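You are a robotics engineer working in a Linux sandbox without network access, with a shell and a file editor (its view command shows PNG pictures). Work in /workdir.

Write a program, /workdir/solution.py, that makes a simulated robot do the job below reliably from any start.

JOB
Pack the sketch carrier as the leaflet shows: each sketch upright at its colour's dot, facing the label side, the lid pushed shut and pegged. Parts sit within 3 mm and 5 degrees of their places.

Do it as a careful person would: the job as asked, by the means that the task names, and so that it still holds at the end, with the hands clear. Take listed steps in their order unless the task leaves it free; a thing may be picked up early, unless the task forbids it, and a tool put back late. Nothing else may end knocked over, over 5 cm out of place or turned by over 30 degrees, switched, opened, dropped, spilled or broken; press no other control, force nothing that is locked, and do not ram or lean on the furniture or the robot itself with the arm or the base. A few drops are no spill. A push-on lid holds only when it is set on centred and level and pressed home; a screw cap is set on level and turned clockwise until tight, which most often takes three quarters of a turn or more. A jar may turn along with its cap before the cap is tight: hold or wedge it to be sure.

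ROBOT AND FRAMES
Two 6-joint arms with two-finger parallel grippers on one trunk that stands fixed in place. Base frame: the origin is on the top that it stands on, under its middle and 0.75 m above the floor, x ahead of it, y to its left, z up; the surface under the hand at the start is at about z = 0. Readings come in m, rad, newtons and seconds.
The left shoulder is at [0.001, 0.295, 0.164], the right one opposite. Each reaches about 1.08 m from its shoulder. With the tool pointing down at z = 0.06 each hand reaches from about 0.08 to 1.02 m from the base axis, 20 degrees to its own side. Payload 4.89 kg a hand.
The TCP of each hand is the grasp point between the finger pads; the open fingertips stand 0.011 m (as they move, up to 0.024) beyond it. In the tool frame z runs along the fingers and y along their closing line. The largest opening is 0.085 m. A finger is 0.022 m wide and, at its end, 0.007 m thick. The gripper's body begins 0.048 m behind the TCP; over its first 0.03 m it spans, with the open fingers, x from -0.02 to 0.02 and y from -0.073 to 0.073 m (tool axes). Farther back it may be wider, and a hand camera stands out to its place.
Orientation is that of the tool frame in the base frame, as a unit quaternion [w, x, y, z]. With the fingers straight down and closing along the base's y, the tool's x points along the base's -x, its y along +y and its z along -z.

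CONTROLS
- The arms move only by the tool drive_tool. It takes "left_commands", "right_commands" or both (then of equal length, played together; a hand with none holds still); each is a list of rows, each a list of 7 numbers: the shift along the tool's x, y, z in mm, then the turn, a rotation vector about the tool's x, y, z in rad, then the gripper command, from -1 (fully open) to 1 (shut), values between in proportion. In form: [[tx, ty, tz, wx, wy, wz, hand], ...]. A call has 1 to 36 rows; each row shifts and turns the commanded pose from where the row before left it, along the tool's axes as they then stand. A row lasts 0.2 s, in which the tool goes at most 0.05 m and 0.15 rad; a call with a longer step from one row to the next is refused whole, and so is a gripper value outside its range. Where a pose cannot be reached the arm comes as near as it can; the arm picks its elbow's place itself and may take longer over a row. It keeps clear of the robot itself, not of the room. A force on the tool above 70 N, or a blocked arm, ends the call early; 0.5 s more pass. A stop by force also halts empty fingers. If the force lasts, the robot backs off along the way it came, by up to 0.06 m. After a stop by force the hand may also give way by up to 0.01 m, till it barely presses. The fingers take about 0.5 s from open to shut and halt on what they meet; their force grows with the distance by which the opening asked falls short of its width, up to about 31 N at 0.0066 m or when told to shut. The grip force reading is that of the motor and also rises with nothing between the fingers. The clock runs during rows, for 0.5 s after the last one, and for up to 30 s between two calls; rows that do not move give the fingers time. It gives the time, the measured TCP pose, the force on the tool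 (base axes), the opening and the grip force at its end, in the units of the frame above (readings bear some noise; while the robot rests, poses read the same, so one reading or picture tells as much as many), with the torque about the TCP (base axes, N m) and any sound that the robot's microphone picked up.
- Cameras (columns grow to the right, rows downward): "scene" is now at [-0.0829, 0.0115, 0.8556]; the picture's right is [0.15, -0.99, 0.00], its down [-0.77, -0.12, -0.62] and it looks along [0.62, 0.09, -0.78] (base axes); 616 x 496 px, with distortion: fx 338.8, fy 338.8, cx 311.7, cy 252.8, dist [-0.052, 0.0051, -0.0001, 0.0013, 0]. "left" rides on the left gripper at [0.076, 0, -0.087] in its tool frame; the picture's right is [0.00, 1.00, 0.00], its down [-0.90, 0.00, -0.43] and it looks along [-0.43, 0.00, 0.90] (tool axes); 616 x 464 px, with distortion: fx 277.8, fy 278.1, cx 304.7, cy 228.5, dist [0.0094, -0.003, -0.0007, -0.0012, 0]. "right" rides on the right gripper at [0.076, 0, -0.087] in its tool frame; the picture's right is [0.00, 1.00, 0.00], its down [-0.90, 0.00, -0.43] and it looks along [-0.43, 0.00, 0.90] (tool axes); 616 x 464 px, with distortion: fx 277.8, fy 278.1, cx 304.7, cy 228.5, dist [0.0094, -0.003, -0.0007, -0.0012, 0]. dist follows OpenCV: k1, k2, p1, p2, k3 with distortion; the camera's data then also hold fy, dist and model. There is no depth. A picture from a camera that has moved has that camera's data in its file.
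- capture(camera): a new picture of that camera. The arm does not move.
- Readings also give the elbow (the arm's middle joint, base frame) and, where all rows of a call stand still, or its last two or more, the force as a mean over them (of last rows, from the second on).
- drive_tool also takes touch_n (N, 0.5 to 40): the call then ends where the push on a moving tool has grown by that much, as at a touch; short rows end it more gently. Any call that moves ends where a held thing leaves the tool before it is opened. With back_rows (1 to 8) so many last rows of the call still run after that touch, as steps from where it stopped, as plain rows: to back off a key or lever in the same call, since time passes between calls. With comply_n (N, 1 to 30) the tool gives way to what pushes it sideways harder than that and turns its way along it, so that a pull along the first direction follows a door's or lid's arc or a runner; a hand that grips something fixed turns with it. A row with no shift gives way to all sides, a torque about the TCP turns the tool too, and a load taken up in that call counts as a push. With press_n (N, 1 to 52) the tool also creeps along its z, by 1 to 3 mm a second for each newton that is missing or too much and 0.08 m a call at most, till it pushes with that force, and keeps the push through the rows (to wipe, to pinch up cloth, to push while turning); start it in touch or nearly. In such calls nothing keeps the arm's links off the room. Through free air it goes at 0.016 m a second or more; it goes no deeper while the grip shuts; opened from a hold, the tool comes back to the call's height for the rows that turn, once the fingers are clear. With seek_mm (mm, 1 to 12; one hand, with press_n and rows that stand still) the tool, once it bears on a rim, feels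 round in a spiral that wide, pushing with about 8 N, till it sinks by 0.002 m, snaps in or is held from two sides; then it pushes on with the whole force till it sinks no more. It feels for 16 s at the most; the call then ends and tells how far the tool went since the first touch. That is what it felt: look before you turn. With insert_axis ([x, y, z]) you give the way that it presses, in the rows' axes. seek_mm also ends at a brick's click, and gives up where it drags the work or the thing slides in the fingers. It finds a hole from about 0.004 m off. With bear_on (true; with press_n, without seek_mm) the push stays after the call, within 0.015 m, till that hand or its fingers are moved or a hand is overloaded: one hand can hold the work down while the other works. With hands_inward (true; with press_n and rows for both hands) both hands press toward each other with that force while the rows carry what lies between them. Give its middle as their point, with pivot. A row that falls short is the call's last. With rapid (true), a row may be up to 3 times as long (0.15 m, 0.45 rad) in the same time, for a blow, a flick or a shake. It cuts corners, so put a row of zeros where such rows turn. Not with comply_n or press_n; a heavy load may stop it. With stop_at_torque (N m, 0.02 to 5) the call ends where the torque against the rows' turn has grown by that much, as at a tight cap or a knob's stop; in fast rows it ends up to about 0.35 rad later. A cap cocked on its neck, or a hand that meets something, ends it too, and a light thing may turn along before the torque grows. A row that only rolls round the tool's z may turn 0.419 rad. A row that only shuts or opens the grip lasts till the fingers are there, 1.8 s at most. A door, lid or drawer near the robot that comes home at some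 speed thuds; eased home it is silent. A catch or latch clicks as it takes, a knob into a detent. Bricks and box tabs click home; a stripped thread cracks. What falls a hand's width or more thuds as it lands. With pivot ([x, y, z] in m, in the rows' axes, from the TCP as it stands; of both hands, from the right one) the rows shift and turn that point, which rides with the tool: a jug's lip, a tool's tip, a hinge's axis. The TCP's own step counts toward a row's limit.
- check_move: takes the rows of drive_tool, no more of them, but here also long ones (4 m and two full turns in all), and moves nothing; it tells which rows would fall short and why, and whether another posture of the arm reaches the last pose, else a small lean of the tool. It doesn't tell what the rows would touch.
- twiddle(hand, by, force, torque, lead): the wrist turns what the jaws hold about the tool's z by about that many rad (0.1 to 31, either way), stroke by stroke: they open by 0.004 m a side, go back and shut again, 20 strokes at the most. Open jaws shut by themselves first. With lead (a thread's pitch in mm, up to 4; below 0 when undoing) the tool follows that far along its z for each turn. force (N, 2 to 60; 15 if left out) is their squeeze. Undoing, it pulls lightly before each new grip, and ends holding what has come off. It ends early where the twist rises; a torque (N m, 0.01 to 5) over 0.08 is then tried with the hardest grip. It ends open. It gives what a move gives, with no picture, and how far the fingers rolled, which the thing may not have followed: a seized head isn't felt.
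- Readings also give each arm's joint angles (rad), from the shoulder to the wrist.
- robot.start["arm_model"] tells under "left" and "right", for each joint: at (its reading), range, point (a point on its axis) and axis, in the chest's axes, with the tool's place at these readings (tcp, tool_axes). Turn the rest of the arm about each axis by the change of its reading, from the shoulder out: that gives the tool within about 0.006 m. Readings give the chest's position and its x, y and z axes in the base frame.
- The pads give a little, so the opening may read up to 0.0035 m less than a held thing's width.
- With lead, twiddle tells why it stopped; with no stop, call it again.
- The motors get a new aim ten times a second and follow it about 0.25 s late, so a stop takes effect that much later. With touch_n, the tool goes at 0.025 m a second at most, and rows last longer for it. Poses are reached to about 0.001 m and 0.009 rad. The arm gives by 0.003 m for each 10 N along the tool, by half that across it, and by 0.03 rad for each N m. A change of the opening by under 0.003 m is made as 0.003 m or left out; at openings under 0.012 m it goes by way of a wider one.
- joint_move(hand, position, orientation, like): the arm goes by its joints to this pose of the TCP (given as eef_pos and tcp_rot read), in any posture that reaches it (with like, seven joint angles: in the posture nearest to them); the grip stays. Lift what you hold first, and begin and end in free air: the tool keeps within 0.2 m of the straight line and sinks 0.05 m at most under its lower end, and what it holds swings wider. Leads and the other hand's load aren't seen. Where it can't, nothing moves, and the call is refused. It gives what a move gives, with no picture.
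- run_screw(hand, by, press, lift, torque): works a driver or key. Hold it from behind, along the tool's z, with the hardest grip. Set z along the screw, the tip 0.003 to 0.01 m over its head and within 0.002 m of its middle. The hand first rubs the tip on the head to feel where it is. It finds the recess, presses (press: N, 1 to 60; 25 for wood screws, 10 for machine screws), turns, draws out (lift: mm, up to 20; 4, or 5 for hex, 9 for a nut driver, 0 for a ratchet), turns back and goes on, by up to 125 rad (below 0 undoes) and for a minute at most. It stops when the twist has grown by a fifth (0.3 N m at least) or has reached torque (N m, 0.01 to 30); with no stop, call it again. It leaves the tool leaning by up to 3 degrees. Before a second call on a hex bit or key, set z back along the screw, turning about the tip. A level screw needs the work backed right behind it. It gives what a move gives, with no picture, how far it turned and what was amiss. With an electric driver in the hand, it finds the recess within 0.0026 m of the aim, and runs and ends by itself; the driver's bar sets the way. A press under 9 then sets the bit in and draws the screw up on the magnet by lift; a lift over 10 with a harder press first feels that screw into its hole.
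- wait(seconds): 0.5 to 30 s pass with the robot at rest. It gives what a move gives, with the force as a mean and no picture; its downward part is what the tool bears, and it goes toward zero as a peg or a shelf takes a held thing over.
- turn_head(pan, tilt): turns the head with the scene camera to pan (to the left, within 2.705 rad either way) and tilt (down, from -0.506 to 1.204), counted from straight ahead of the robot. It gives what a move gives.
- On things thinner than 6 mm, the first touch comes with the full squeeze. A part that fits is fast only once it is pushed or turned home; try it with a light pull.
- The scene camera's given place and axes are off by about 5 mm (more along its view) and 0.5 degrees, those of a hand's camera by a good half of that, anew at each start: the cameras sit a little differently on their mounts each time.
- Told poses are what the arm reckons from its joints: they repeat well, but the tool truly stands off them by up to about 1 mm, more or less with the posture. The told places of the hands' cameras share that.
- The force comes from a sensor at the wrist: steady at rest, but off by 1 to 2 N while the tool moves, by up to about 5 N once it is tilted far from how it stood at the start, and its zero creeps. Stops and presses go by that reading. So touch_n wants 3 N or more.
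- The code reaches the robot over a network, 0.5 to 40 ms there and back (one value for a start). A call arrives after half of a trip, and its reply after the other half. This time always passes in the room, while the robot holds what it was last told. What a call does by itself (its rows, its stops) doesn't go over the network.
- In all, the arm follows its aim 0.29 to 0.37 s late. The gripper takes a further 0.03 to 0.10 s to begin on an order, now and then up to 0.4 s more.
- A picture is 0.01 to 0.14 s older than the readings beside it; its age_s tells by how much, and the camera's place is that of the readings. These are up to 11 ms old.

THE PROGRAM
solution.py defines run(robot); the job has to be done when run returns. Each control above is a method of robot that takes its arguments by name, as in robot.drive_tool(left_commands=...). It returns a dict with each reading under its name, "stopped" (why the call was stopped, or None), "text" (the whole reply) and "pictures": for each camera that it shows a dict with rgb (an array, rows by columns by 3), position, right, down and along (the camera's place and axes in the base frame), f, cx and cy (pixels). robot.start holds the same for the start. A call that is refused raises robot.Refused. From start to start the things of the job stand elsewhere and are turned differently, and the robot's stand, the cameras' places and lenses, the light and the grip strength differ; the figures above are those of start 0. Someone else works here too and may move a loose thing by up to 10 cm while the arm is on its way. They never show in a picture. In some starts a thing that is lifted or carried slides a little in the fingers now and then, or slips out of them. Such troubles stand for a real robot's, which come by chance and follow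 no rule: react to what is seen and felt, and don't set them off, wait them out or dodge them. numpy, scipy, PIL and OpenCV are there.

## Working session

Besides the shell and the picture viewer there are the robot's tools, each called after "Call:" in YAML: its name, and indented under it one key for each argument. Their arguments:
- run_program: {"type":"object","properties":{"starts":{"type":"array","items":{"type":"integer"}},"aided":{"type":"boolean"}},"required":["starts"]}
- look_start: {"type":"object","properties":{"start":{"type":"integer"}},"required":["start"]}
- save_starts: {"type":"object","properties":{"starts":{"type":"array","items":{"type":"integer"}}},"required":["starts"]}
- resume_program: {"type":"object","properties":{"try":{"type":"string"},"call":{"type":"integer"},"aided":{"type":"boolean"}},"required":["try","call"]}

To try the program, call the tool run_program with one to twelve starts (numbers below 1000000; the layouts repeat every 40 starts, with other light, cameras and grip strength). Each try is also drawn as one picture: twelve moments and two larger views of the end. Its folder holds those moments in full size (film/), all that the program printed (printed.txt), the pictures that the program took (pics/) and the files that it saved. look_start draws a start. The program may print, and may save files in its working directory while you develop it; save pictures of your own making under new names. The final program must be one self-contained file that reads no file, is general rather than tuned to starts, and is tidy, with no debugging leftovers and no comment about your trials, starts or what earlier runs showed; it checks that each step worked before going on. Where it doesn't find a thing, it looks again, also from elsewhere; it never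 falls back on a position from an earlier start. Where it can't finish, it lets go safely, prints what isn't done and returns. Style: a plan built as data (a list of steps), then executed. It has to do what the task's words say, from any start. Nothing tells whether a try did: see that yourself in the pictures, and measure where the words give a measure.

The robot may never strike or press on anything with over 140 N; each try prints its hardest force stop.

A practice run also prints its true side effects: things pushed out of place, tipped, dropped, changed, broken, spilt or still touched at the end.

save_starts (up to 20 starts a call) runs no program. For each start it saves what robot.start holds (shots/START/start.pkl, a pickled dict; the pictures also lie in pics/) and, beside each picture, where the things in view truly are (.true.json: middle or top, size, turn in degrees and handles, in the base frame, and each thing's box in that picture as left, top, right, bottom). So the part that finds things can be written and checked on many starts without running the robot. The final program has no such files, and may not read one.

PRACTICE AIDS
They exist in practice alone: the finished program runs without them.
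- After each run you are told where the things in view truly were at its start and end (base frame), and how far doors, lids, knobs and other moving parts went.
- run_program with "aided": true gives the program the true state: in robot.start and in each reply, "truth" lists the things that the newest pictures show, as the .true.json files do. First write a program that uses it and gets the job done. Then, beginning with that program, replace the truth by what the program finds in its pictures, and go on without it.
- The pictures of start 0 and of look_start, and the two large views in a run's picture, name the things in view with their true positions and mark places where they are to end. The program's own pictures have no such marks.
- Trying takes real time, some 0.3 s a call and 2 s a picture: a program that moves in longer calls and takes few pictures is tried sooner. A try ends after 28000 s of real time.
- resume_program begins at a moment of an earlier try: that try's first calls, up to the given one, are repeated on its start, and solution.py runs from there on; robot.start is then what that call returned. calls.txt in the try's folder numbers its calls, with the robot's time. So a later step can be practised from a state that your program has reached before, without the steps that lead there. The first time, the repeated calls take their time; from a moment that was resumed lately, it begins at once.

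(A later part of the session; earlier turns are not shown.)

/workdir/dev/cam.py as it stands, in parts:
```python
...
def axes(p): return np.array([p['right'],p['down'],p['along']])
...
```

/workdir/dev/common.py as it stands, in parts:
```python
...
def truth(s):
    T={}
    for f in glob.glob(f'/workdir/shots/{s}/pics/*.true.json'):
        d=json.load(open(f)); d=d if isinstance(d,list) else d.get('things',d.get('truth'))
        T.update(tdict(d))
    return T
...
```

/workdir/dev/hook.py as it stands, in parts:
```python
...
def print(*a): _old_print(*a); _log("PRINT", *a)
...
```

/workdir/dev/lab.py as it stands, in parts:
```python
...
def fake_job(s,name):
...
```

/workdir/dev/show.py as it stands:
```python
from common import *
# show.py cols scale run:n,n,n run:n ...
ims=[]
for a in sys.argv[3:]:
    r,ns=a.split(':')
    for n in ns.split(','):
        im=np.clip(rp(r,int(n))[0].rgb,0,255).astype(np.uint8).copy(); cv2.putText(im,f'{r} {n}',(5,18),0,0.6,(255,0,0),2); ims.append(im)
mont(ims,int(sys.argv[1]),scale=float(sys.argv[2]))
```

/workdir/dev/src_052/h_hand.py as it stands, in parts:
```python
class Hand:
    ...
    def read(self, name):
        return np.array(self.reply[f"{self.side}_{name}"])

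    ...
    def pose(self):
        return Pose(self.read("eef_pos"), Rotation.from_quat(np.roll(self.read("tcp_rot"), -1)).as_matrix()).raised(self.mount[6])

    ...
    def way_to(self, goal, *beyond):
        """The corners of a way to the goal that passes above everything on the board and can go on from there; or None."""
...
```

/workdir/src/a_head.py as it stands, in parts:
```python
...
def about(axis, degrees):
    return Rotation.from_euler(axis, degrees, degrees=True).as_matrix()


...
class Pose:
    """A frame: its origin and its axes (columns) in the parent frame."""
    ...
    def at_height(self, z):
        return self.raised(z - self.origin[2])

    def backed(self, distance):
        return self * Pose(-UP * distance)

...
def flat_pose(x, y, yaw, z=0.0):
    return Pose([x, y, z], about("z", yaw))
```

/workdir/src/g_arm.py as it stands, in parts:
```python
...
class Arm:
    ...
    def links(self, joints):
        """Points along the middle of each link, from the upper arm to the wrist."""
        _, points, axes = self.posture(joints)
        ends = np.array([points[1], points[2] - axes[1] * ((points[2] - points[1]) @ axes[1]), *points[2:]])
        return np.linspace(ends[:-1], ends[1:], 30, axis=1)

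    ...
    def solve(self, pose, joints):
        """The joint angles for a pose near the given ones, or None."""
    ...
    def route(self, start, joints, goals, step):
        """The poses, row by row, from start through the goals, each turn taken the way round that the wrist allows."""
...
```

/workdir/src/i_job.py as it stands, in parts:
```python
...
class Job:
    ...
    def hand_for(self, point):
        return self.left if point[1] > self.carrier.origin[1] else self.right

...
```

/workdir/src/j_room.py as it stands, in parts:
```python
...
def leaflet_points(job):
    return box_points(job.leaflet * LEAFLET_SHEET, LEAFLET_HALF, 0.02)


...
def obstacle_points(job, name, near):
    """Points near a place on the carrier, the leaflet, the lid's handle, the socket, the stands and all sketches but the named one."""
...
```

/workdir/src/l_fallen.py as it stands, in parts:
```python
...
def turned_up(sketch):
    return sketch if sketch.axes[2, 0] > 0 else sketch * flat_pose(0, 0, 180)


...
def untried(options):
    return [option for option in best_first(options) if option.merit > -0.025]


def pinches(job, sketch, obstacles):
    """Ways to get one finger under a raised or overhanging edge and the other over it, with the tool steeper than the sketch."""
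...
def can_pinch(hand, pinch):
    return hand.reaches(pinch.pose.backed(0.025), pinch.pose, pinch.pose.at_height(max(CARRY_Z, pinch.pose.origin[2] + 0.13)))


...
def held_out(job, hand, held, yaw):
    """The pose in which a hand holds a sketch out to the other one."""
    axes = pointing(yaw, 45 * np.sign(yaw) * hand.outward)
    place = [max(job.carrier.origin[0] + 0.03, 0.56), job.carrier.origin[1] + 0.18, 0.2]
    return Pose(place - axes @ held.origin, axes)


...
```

```bash
cd /workdir/dev; cat > tC.py <<'EOF'
from lab import *
def follow(job,h,goals,tag):
    j=h.read('joint angles')[h.arm.used]; L=leaflet_points(job)
    for g in goals:
        path=h.route([g]); D=[]
        for p in path:
            j=h.arm.solve(p,j); D.append(cdist(h.arm.links(j).reshape(-1,3),L).min(1).reshape(5,-1).min(1))
        full=h.read('joint angles'); full[h.arm.used]=j; h.reply=dict(h.reply); h.reply[f'{h.side}_joint angles']=full; h.aim=g
        if D: print('  ',tag,g.origin*1000,'min',np.min(D,0)*1000,'end',D[-1]*1000,j,h.arm.links(j)[0,0]*1000)
for s,n,c in [(38,'yellow',(338.2,351.7,12.5)),(21,'yellow',(335.4,305.6,12.5)),(11,'blue',(388,-319.5,12.5)),(13,'yellow',(437.8,413.2,12.5)),(29,'yellow',(437.4,310.2,12.5))]:
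    job=fake_job(s,n); l=truth(s)['leaflet']; job.leaflet=flat_pose(*l['centre'][:2],l['yaw']-90)
    sk=turned_up(Pose(np.array(c)/1000,about('y',90))); ob=obstacle_points(job,n,sk.origin)
    p=next(p for p in untried(pinches(job,sk,ob)) if can_pinch(job.hand_for(p.pose.backed(0.2).origin),p)); h=job.hand_for(p.pose.backed(0.2).origin)
    print(s,p.merit,p.pose.origin*1000,-p.pose.axes[:,2],l['centre'])
    follow(job,h,h.way_to(p.pose.backed(0.025),p.pose)+[p.pose,p.pose.at_height(0.29)],'in')
    h.travel_z=0.29
    yaws = sorted((-90, 90), key=lambda yaw: (held_out(job, h, p.held, yaw) * p.held).axes[0, 0])
    follow(job,h,h.way_to(held_out(job,h,p.held,yaws[0])),'out')
EOF
python3 tC.py
```

```text
38 -0.0015399999999999984 [305.8  432.52  25.76] [0.   0.82 0.57] [0.172, 0.031, 0.133]
   in [360. 340. 380.] min [ 77.72 351.74 360.77 397.02 373.35] end [ 77.72 351.74 360.77 397.02 373.35] [-0.18 -0.5   1.85  1.35  1.57 -1.75] [ 85.26 284.24 164.1 ]
   in [305.8 453.  380. ] min [ 49.29 300.09 319.05 404.86 377.22] end [107.8  300.09 319.05 517.99 432.5 ] [-1.16 -0.34  1.82  0.57  1.24  1.81] [186.78 365.22 164.1 ]
   in [305.8 453.   40.1] min [107.32 299.59 317.45 384.42 341.44] end [125.43 371.3  346.8  384.42 341.44] [-1.16  0.09  2.48  1.65  1.24  1.81] [186.78 365.22 164.1 ]
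   in [305.8  432.52  25.76] min [122.02 372.32 338.82 361.83 319.2 ] end [122.02 372.32 338.82 361.83 319.2 ] [-1.14  0.1   2.53  1.72  1.22  1.83] [185.3  361.92 164.1 ]
   in [305.8  432.52 290.  ] min [ 99.19 295.11 308.44 371.73 327.25] end [ 99.19 295.11 311.98 449.15 382.83] [-1.14 -0.37  2.08  0.79  1.22  1.83] [185.21 361.73 164.1 ]
   out [305.8  432.52 290.  ] min [ 99.19 295.11 311.98 449.15 382.83] end [ 99.19 295.11 311.98 449.15 382.83] [-1.14 -0.37  2.08  0.79  1.22  1.83] [185.21 361.73 164.1 ]
   out [560.   263.26 290.  ] min [ 50.   297.67 318.11 437.31 383.13] end [ 50.   328.22 364.81 456.51 456.51] [-0.3   0.02  1.81  1.54  0.83  1.16] [100.85 288.08 164.1 ]
   out [560.   263.26 231.44] min [ 50.45 328.51 358.66 428.94 428.94] end [ 51.15 328.96 358.66 428.94 428.94] [-0.3   0.06  1.92  1.7   0.83  1.16] [100.85 288.08 164.1 ]
21 -0.001884803506884497 [296.7  386.42  25.76] [0.   0.82 0.57] [0.195, 0.099, 0.133]
   in [360. 340. 380.] min [ 91.98 369.69 341.69 378.87 342.97] end [ 91.98 369.69 341.69 378.87 342.97] [-0.18 -0.5   1.85  1.35  1.57 -1.75] [ 85.24 284.35 164.  ]
   in [296.7 406.9 380. ] min [  4.11 285.12 314.66 386.96 333.67] end [ 26.55 285.12 314.66 433.08 333.67] [-1.13 -0.44  1.89  0.53  1.21  1.84] [184.66 360.69 164.  ]
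   in [296.7 406.9  40.1] min [ 25.88 283.8  249.72 266.92 224.25] end [ 52.19 330.98 254.32 266.92 224.25] [-1.13 -0.01  2.58  1.67  1.21  1.84] [184.66 360.69 164.  ]
   in [296.7  386.42  25.76] min [ 48.34 331.96 243.55 244.41 202.17] end [ 48.34 331.96 243.55 244.41 202.17] [-1.09  0.02  2.63  1.74  1.18  1.86] [182.65 356.65 164.  ]
   in [296.7  386.42 290.  ] min [ 18.51 279.33 237.81 255.25 210.62] end [ 18.51 279.33 285.74 354.42 275.03] [-1.09 -0.48  2.14  0.75  1.18  1.86] [182.52 356.39 164.  ]
   out [296.7  386.42 290.  ] min [ 18.51 279.33 285.74 354.42 275.03] end [ 18.51 279.33 285.74 354.42 275.03] [-1.09 -0.48  2.14  0.75  1.18  1.86] [182.52 356.39 164.  ]
   out [560.   217.71 290.  ] min [  5.16 288.01 290.67 350.92 279.64] end [ 44.34 326.37 322.6  399.06 399.16] [-0.21  0.02  1.83  1.64  0.81  1.28] [ 88.71 285.04 164.  ]
   out [560.   217.71 226.98] min [ 38.72 323.4  307.   367.36 367.4 ] end [ 38.72 323.4  307.   367.36 367.4 ] [-0.21  0.07  1.94  1.81  0.81  1.28] [ 88.71 285.04 164.  ]
11 -0.0015399999999999984 [ 355.6  -400.32   25.76] [-0.   -0.82  0.57] [0.214, -0.071, 0.133]
   in [ 360. -340.  380.] min [ 82.66 363.21 352.66 385.96 355.47] end [ 82.66 363.21 352.66 385.96 355.47] [-0.19 -0.5   1.85  1.35  1.57  1.38] [  85.4  -284.35  164.2 ]
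   in [ 355.6 -420.8  380. ] min [ 10.99 279.43 314.92 375.13 351.39] end [ 53.98 306.54 333.92 484.41 404.35] [-0.98 -0.3   1.81  0.64  1.1  -1.2 ] [ 174.36 -342.86  164.2 ]
   in [ 355.6 -420.8   40.1] min [ 53.89 306.45 310.88 330.7  279.85] end [ 64.92 351.34 321.36 330.7  279.85] [-0.98  0.13  2.44  1.7   1.1  -1.2 ] [ 174.36 -342.86  164.2 ]
   in [ 355.6  -400.32   25.76] min [ 61.36 351.81 312.96 307.67 257.36] end [ 61.36 351.81 312.96 307.67 257.36] [-0.94  0.15  2.49  1.78  1.07 -1.18] [ 171.62 -338.94  164.2 ]
   in [ 355.6  -400.32  290.  ] min [ 47.31 305.07 301.31 321.94 271.27] end [ 47.31 305.07 320.04 412.98 352.14] [-0.94 -0.32  2.05  0.88  1.07 -1.18] [ 171.49 -338.76  164.2 ]
   out [ 355.6  -400.32  290.  ] min [ 47.31 305.07 320.04 412.98 352.14] end [ 47.31 305.07 320.04 412.98 352.14] [-0.94 -0.32  2.05  0.88  1.07 -1.18] [ 171.49 -338.76  164.2 ]
   out [560.     8.74 290.  ] min [ 22.89 307.81 311.68 338.1  333.  ] end [ 76.77 316.33 314.76 366.63 366.63] [ 0.24  0.2   1.74  2.17  0.81 -1.24] [  27.72 -285.78  164.2 ]
   out [560.     8.74 231.44] min [ 69.67 310.3  301.15 337.32 337.32] end [ 69.67 310.3  301.15 337.32 337.32] [ 0.24  0.26  1.83  2.32  0.81 -1.24] [  27.72 -285.78  164.2 ]
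13 -0.0015399999999999984 [405.4  494.02  25.76] [0.   0.82 0.57] [0.307, -0.025, 0.133]
   in [360. 340. 380.] min [216.5  459.47 427.77 381.89 318.86] end [216.5  459.47 427.77 381.89 318.86] [-0.18 -0.5   1.85  1.35  1.57 -1.75] [ 84.9  284.07 164.1 ]
   in [405.4 514.5 380. ] min [161.87 348.97 419.58 385.64 321.66] end [173.8  363.46 433.83 590.51 511.4 ] [-1.   -0.05  1.61  0.67  1.11  1.92] [176.17 345.57 164.1 ]
   in [405.4 514.5  40.1] min [173.99 363.84 434.15 484.43 450.24] end [192.56 407.28 459.58 484.43 450.24] [-1.    0.32  2.18  1.61  1.11  1.92] [176.17 345.57 164.1 ]
   in [405.4  494.02  25.76] min [190.39 405.17 452.83 462.66 428.75] end [190.39 405.17 452.83 462.66 428.75] [-0.98  0.32  2.23  1.68  1.1   1.94] [174.24 342.64 164.1 ]
   in [405.4  494.02 290.  ] min [171.48 361.79 433.06 467.76 432.43] end [171.48 361.79 433.06 527.17 465.19] [-0.98 -0.07  1.85  0.91  1.09  1.94] [174.17 342.53 164.1 ]
   out [405.4  494.02 290.  ] min [171.48 361.79 433.06 527.17 465.19] end [171.48 361.79 433.06 527.17 465.19] [-0.98 -0.07  1.85  0.91  1.09  1.94] [174.17 342.53 164.1 ]
   out [598.   313.26 290.  ] min [164.17 357.05 412.62 436.93 426.08] end [169.93 357.05 412.62 436.93 429.54] [-0.37  0.12  1.69  1.46  0.85  1.07] [109.46 291.02 164.1 ]
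   out [598.   313.26 231.44] min [167.69 353.27 400.7  408.71 404.64] end [167.69 353.27 400.7  408.71 404.64] [-0.37  0.16  1.8   1.61  0.85  1.07] [109.57 291.06 164.1 ]
29 -0.0015399999999999984 [405.   391.02  25.76] [0.   0.82 0.57] [0.315, -0.021, 0.133]
   in [360. 340. 380.] min [223.71 468.02 428.25 380.01 312.66] end [223.71 468.02 428.25 380.01 312.66] [-0.18 -0.5   1.85  1.35  1.57 -1.75] [ 85.16 284.31 164.  ]
   in [405.  411.5 380. ] min [166.26 347.51 411.44 382.82 313.85] end [166.26 358.79 433.11 502.54 416.41] [-0.85 -0.21  1.75  0.72  1.    2.04] [163.81 328.98 164.  ]
   in [405.  411.5  40.1] min [166.29 358.84 404.13 377.43 343.72] end [175.76 377.84 406.96 377.43 343.72] [-0.85  0.21  2.36  1.74  1.    2.04] [163.81 328.98 164.  ]
   in [405.   391.02  25.76] min [174.17 376.03 397.4  356.07 322.21] end [174.17 376.03 397.4  356.07 322.21] [-0.81  0.23  2.4   1.82  0.97  2.07] [160.42 325.26 164.  ]
   in [405.   391.02 290.  ] min [166.65 361.1  394.41 360.87 325.98] end [166.65 361.1  418.69 431.93 364.27] [-0.81 -0.22  1.99  0.97  0.97  2.07] [160.29 325.13 164.  ]
   out [405.   391.02 290.  ] min [166.65 361.1  418.69 431.93 364.27] end [166.65 361.1  418.69 431.93 364.27] [-0.81 -0.22  1.99  0.97  0.97  2.07] [160.29 325.13 164.  ]
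   out [598.   213.26 290.  ] min [168.13 361.97 378.98 366.34 348.86] end [190.75 361.97 378.98 366.34 364.54] [-0.18  0.11  1.74  1.67  0.8   1.31] [ 85.37 284.35 164.  ]
   out [598.   213.26 231.44] min [186.36 353.73 360.2  335.9  335.9 ] end [186.36 353.73 360.2  335.9  335.9 ] [-0.19  0.16  1.84  1.82  0.8   1.31] [ 85.51 284.38 164.  ]
```

View /workdir/runs/053_start38/film.png

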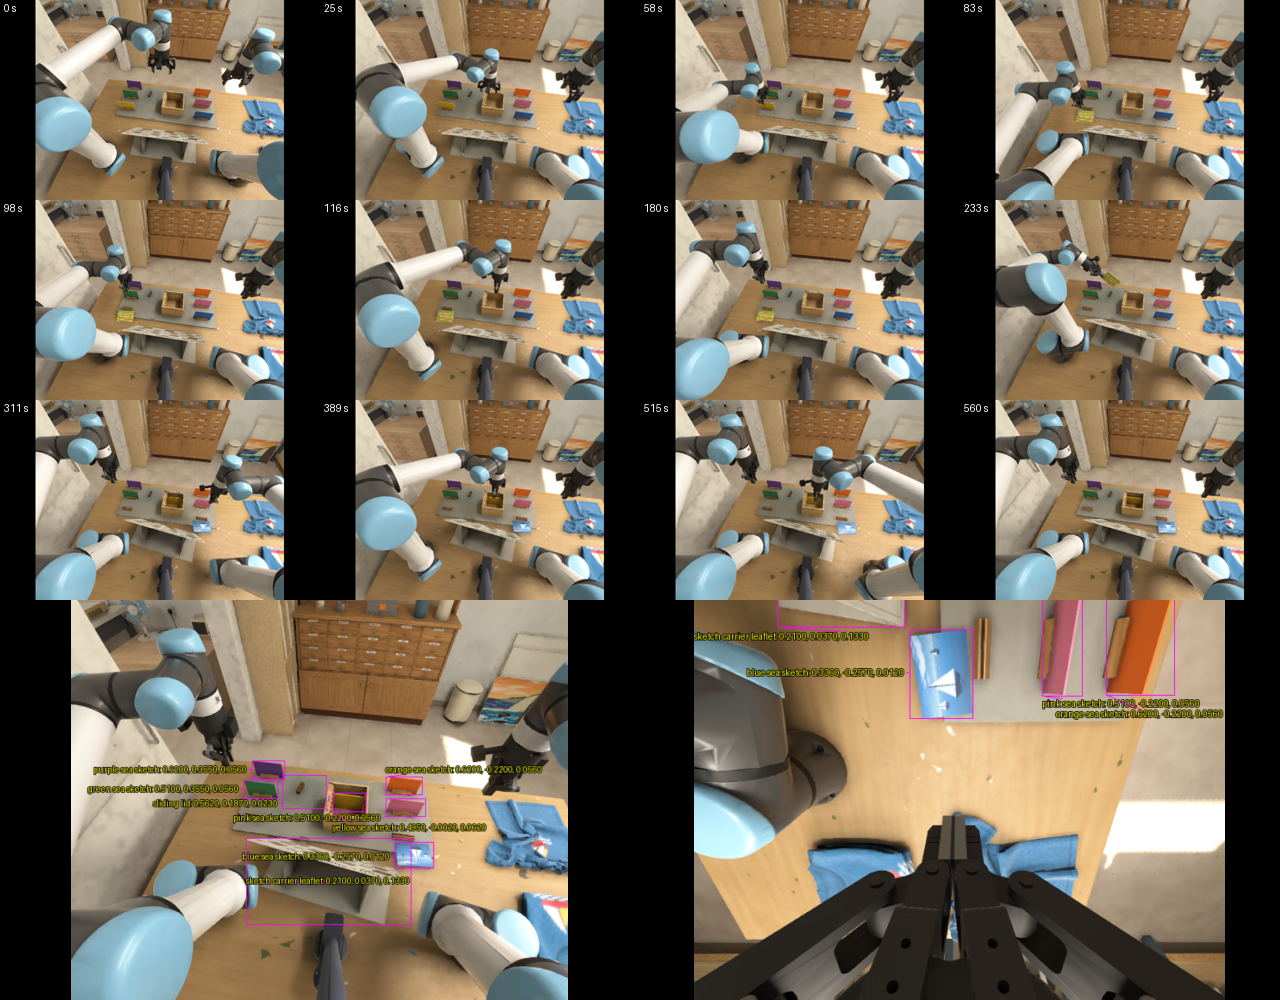

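```bash
cd /workdir; grep -n -A4 "PINCH right" runs/053_start38/log.txt | cut -c1-260; grep -n "PIC" runs/053_start38/log.txt | awk -F: '$1>225' | head -22 | cut -c1-140 | tail -12; cd dev; python3 show.py 2 1 053_start1:55,56 053_start38:66,67
```

```text
247:      PINCH right merit -1.8 open 14.7 back [  8.3 -81.5  57.3] slide [-1.1 10.9  0. ]
248- 376.9 r pinch_raised_edge/close_on/close_on [ 307.9 -325.3   40. ] e[ 19.1  68.1 202.9] r[-159.1   36.5    7.3] F[ 2.8 -0.4 -3.2] gap14.8 stopped in row 18 (right hand): the arm was blocked (hand on something outside); the comma 
249-PRINT pack the blue sketch: stopped in row 18 (right hand): the arm was blocked (hand on something outside); the commanded pose is now the measured one
250- 384.8 r clear_hands/clear/park [ 360. -340.  380.] e[ 0.  -0.7 -0. ] r[ 0.2 -0.2 -0.4] F[ 0.3  0.9 -0.2] gap14.8  
251- 388.6 l sketch_is_packed/watch_carrier [420.3   6.5 240. ] e[ 0.7 -0.6  0.5] r[-0.2 -0.2  0.2] F[-0.2  0.6  0.9] gap14.8  
267:   PIC 67 right pinch_fallen/locate_fallen/sight_in_carrier TRUTH 
269:   PIC 68 right pinch_fallen/locate_fallen/sight_in_carrier TRUTH 
271:   PIC 69 right pinch_fallen/locate_fallen/sight_in_carrier TRUTH 
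273:   PIC 70 right pinch_fallen/locate_fallen/sight_in_carrier TRUTH 
277:   PIC 71 right pinch_fallen/locate_fallen/fallen_spots TRUTH 
281:   PIC 72 right pinch_fallen/locate_fallen/sight_fallen TRUTH 
284:   PIC 73 right pinch_fallen/locate_fallen/sight_fallen TRUTH 
292:   PIC 74 right pinch_fallen/locate_fallen/sight_in_carrier TRUTH blue [ 319. -256.   10.] y96.0 t99
294:   PIC 75 right pinch_fallen/locate_fallen/sight_in_carrier TRUTH 
296:   PIC 76 right pinch_fallen/locate_fallen/sight_in_carrier TRUTH 
298:   PIC 77 right pinch_fallen/locate_fallen/sight_in_carrier TRUTH 
302:   PIC 78 right pinch_fallen/locate_fallen/fallen_spots TRUTH 
```

View /workdir/dev/m.png

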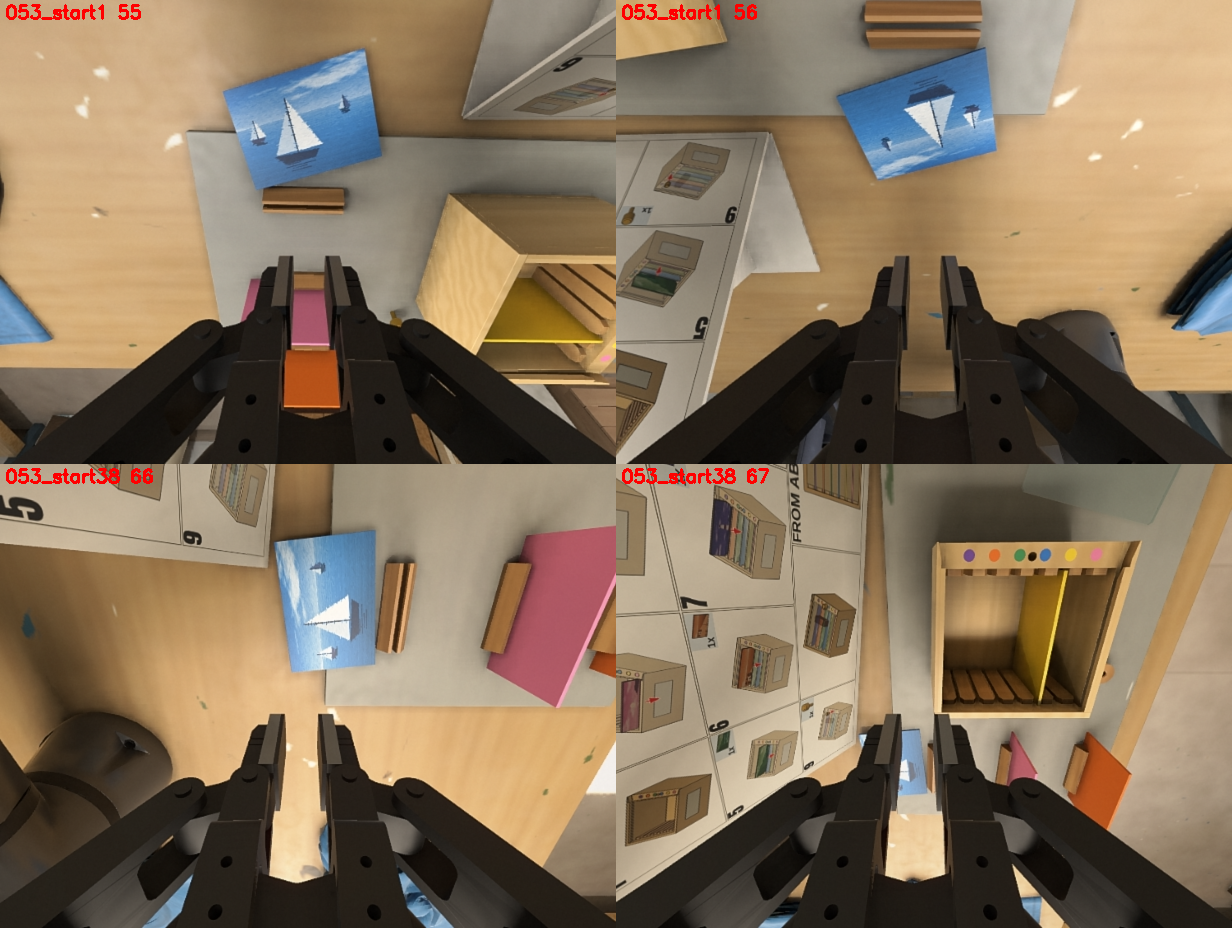

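```bash
cd /workdir; python3 - <<'EOF'
import re,glob,numpy as np
np.set_printoptions(suppress=True,precision=0)
def vec(l,k): return np.array(re.search(k+r' \[([^]]*)\]',l).group(1).split(),float)
for f in sorted(glob.glob('runs/0[2-5]*/log.txt')):
    if '053' in f: continue
    L=open(f).read().split('\n'); last=None; d=[]
    for l in L:
        if l.startswith('      sight_fallen ['):
            p=vec(l,'sight_fallen')
            if len(d)>=3 and last is not None: print(f[5:-8],last[1],'cmd',d[2]-d[1],'got',p-last[0],F)
            last=(p,l.split(']')[1].split()[1]); d=[]
        elif 'drag_free [' in l:
            d.append(vec(l,'drag_free'))
            if len(d)==3: F=re.search(r'F\[[^]]*\]',l).group(0)
EOF
```

```text
035_start2 t89.5,-0.3 cmd [28. 28.  8.] got [17. 16.  0.] F[-0.8 -1.1  3.6]
035_start2 t89.6,-0.3 cmd [17. 43.  8.] got [11. 24. -0.] F[-0.7 -2.6  6.8]
035_start2 t89.9,0.1 cmd [  9. -11.   8.] got [ 4. -5. -0.] F[-1.3  0.3  3.2]
035_start2 t89.7,0.0 cmd [-6. 39.  8.] got [-3. 23. -0.] F[-0.1 -1.5  3.7]
035_start5 t75.4,-0.1 cmd [13. -2. 15.] got [10. -1.  1.] F[-2.5 -0.1  2.6]
035_start5 t73.7,-0.4 cmd [  7. -45.  16.] got [  2. -33.   1.] F[-1.1  1.9  3.3]
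035_start5 t72.0,-0.3 cmd [ -5. -43.  12.] got [ -5. -18.  -1.] F[-0.4  0.5 -0.3]
035_start5 t73.2,-0.1 cmd [ -0. -22.  12.] got [ -2. -16.  -0.] F[-0.5  1.4  3.1]
035_start6 t89.6,0.3 cmd [15. 32.  8.] got [10. 22. -0.] F[-0.3 -0.8  4.2]
035_start6 t89.9,0.1 cmd [14.  4.  8.] got [10.  3. -0.] F[-0.6 -0.7  3.7]
035_start6 t89.8,-0.0 cmd [-27.  30.   8.] got [-19.  21.   0.] F[ 2.7 -2.4  5.9]
035_start6 t89.7,0.2 cmd [14. -2.  8.] got [ 8. -1. -0.] F[ 0.4 -0.3  6.6]
035_start6 t89.7,-0.1 cmd [-18. -11.   8.] got [-12.  -6.   0.] F[2.9 1.8 5.4]
035_start6 t89.8,0.1 cmd [14. -0.  8.] got [11. -0.  0.] F[ 0.1 -0.1  5.7]
035_start6 t89.8,0.1 cmd [14. -3.  8.] got [ 8. -2. -0.] F[0.5 0.3 6.5]
035_start6 t89.8,-0.0 cmd [36. -6.  8.] got [19. -4.  2.] F[ 1.4 -0.6  3. ]
046_start104 t89.2,0.8 cmd [31. 33.  8.] got [22. 24.  4.] F[-1.5 -1.9  5.7]
046_start104 t82.8,-2.4 cmd [-14.   4.   1.] got [-9.  3. -3.] F[ 0.5 -0.3  1.7]
046_start104 t89.1,0.8 cmd [-20.  10.   8.] got [-13.   6.  -0.] F[ 3.1 -1.3  4.2]
046_start104 t87.5,1.0 cmd [14. -3.  6.] got [11. -1. -0.] F[-2.6  0.6  7.5]
046_start104 t87.8,0.9 cmd [27. -6.  6.] got [24. -5.  0.] F[-2.3  0.8  7.4]
046_start104 t87.3,0.8 cmd [-40.   4.   6.] got [-31.   4.  -0.] F[ 4.4 -0.7  7.2]
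046_start104 t87.6,1.2 cmd [14. -5.  6.] got [11. -3.  0.] F[-1.8  1.7  8.6]
046_start104 t86.6,0.9 cmd [14. -1.  5.] got [12. -1. -0.] F[-2.7  0.   8. ]
052_start26 t89.5,0.2 cmd [39. 20.  8.] got [24. 12. -0.] F[-1.6 -1.3  5.5]
052_start26 t89.4,0.2 cmd [19. 11.  8.] got [12.  6.  0.] F[-2.8 -1.4  4.8]
052_start33 t89.7,0.1 cmd [-52.  11.   8.] got [-37.   8.   0.] F[2.7 0.5 4.7]
052_start33 t89.6,-0.0 cmd [-37.  22.   8.] got [-28.  17.  -1.] F[0.7 0.5 2.9]
052_start33 t87.8,2.1 cmd [-35.  27.   6.] got [-31.  26.  -0.] F[ 1.9 -1.5  6.7]
052_start4 t88.0,0.9 cmd [-36. -47.   7.] got [-22. -29.  -3.] F[0.2 0.4 0.6]
```

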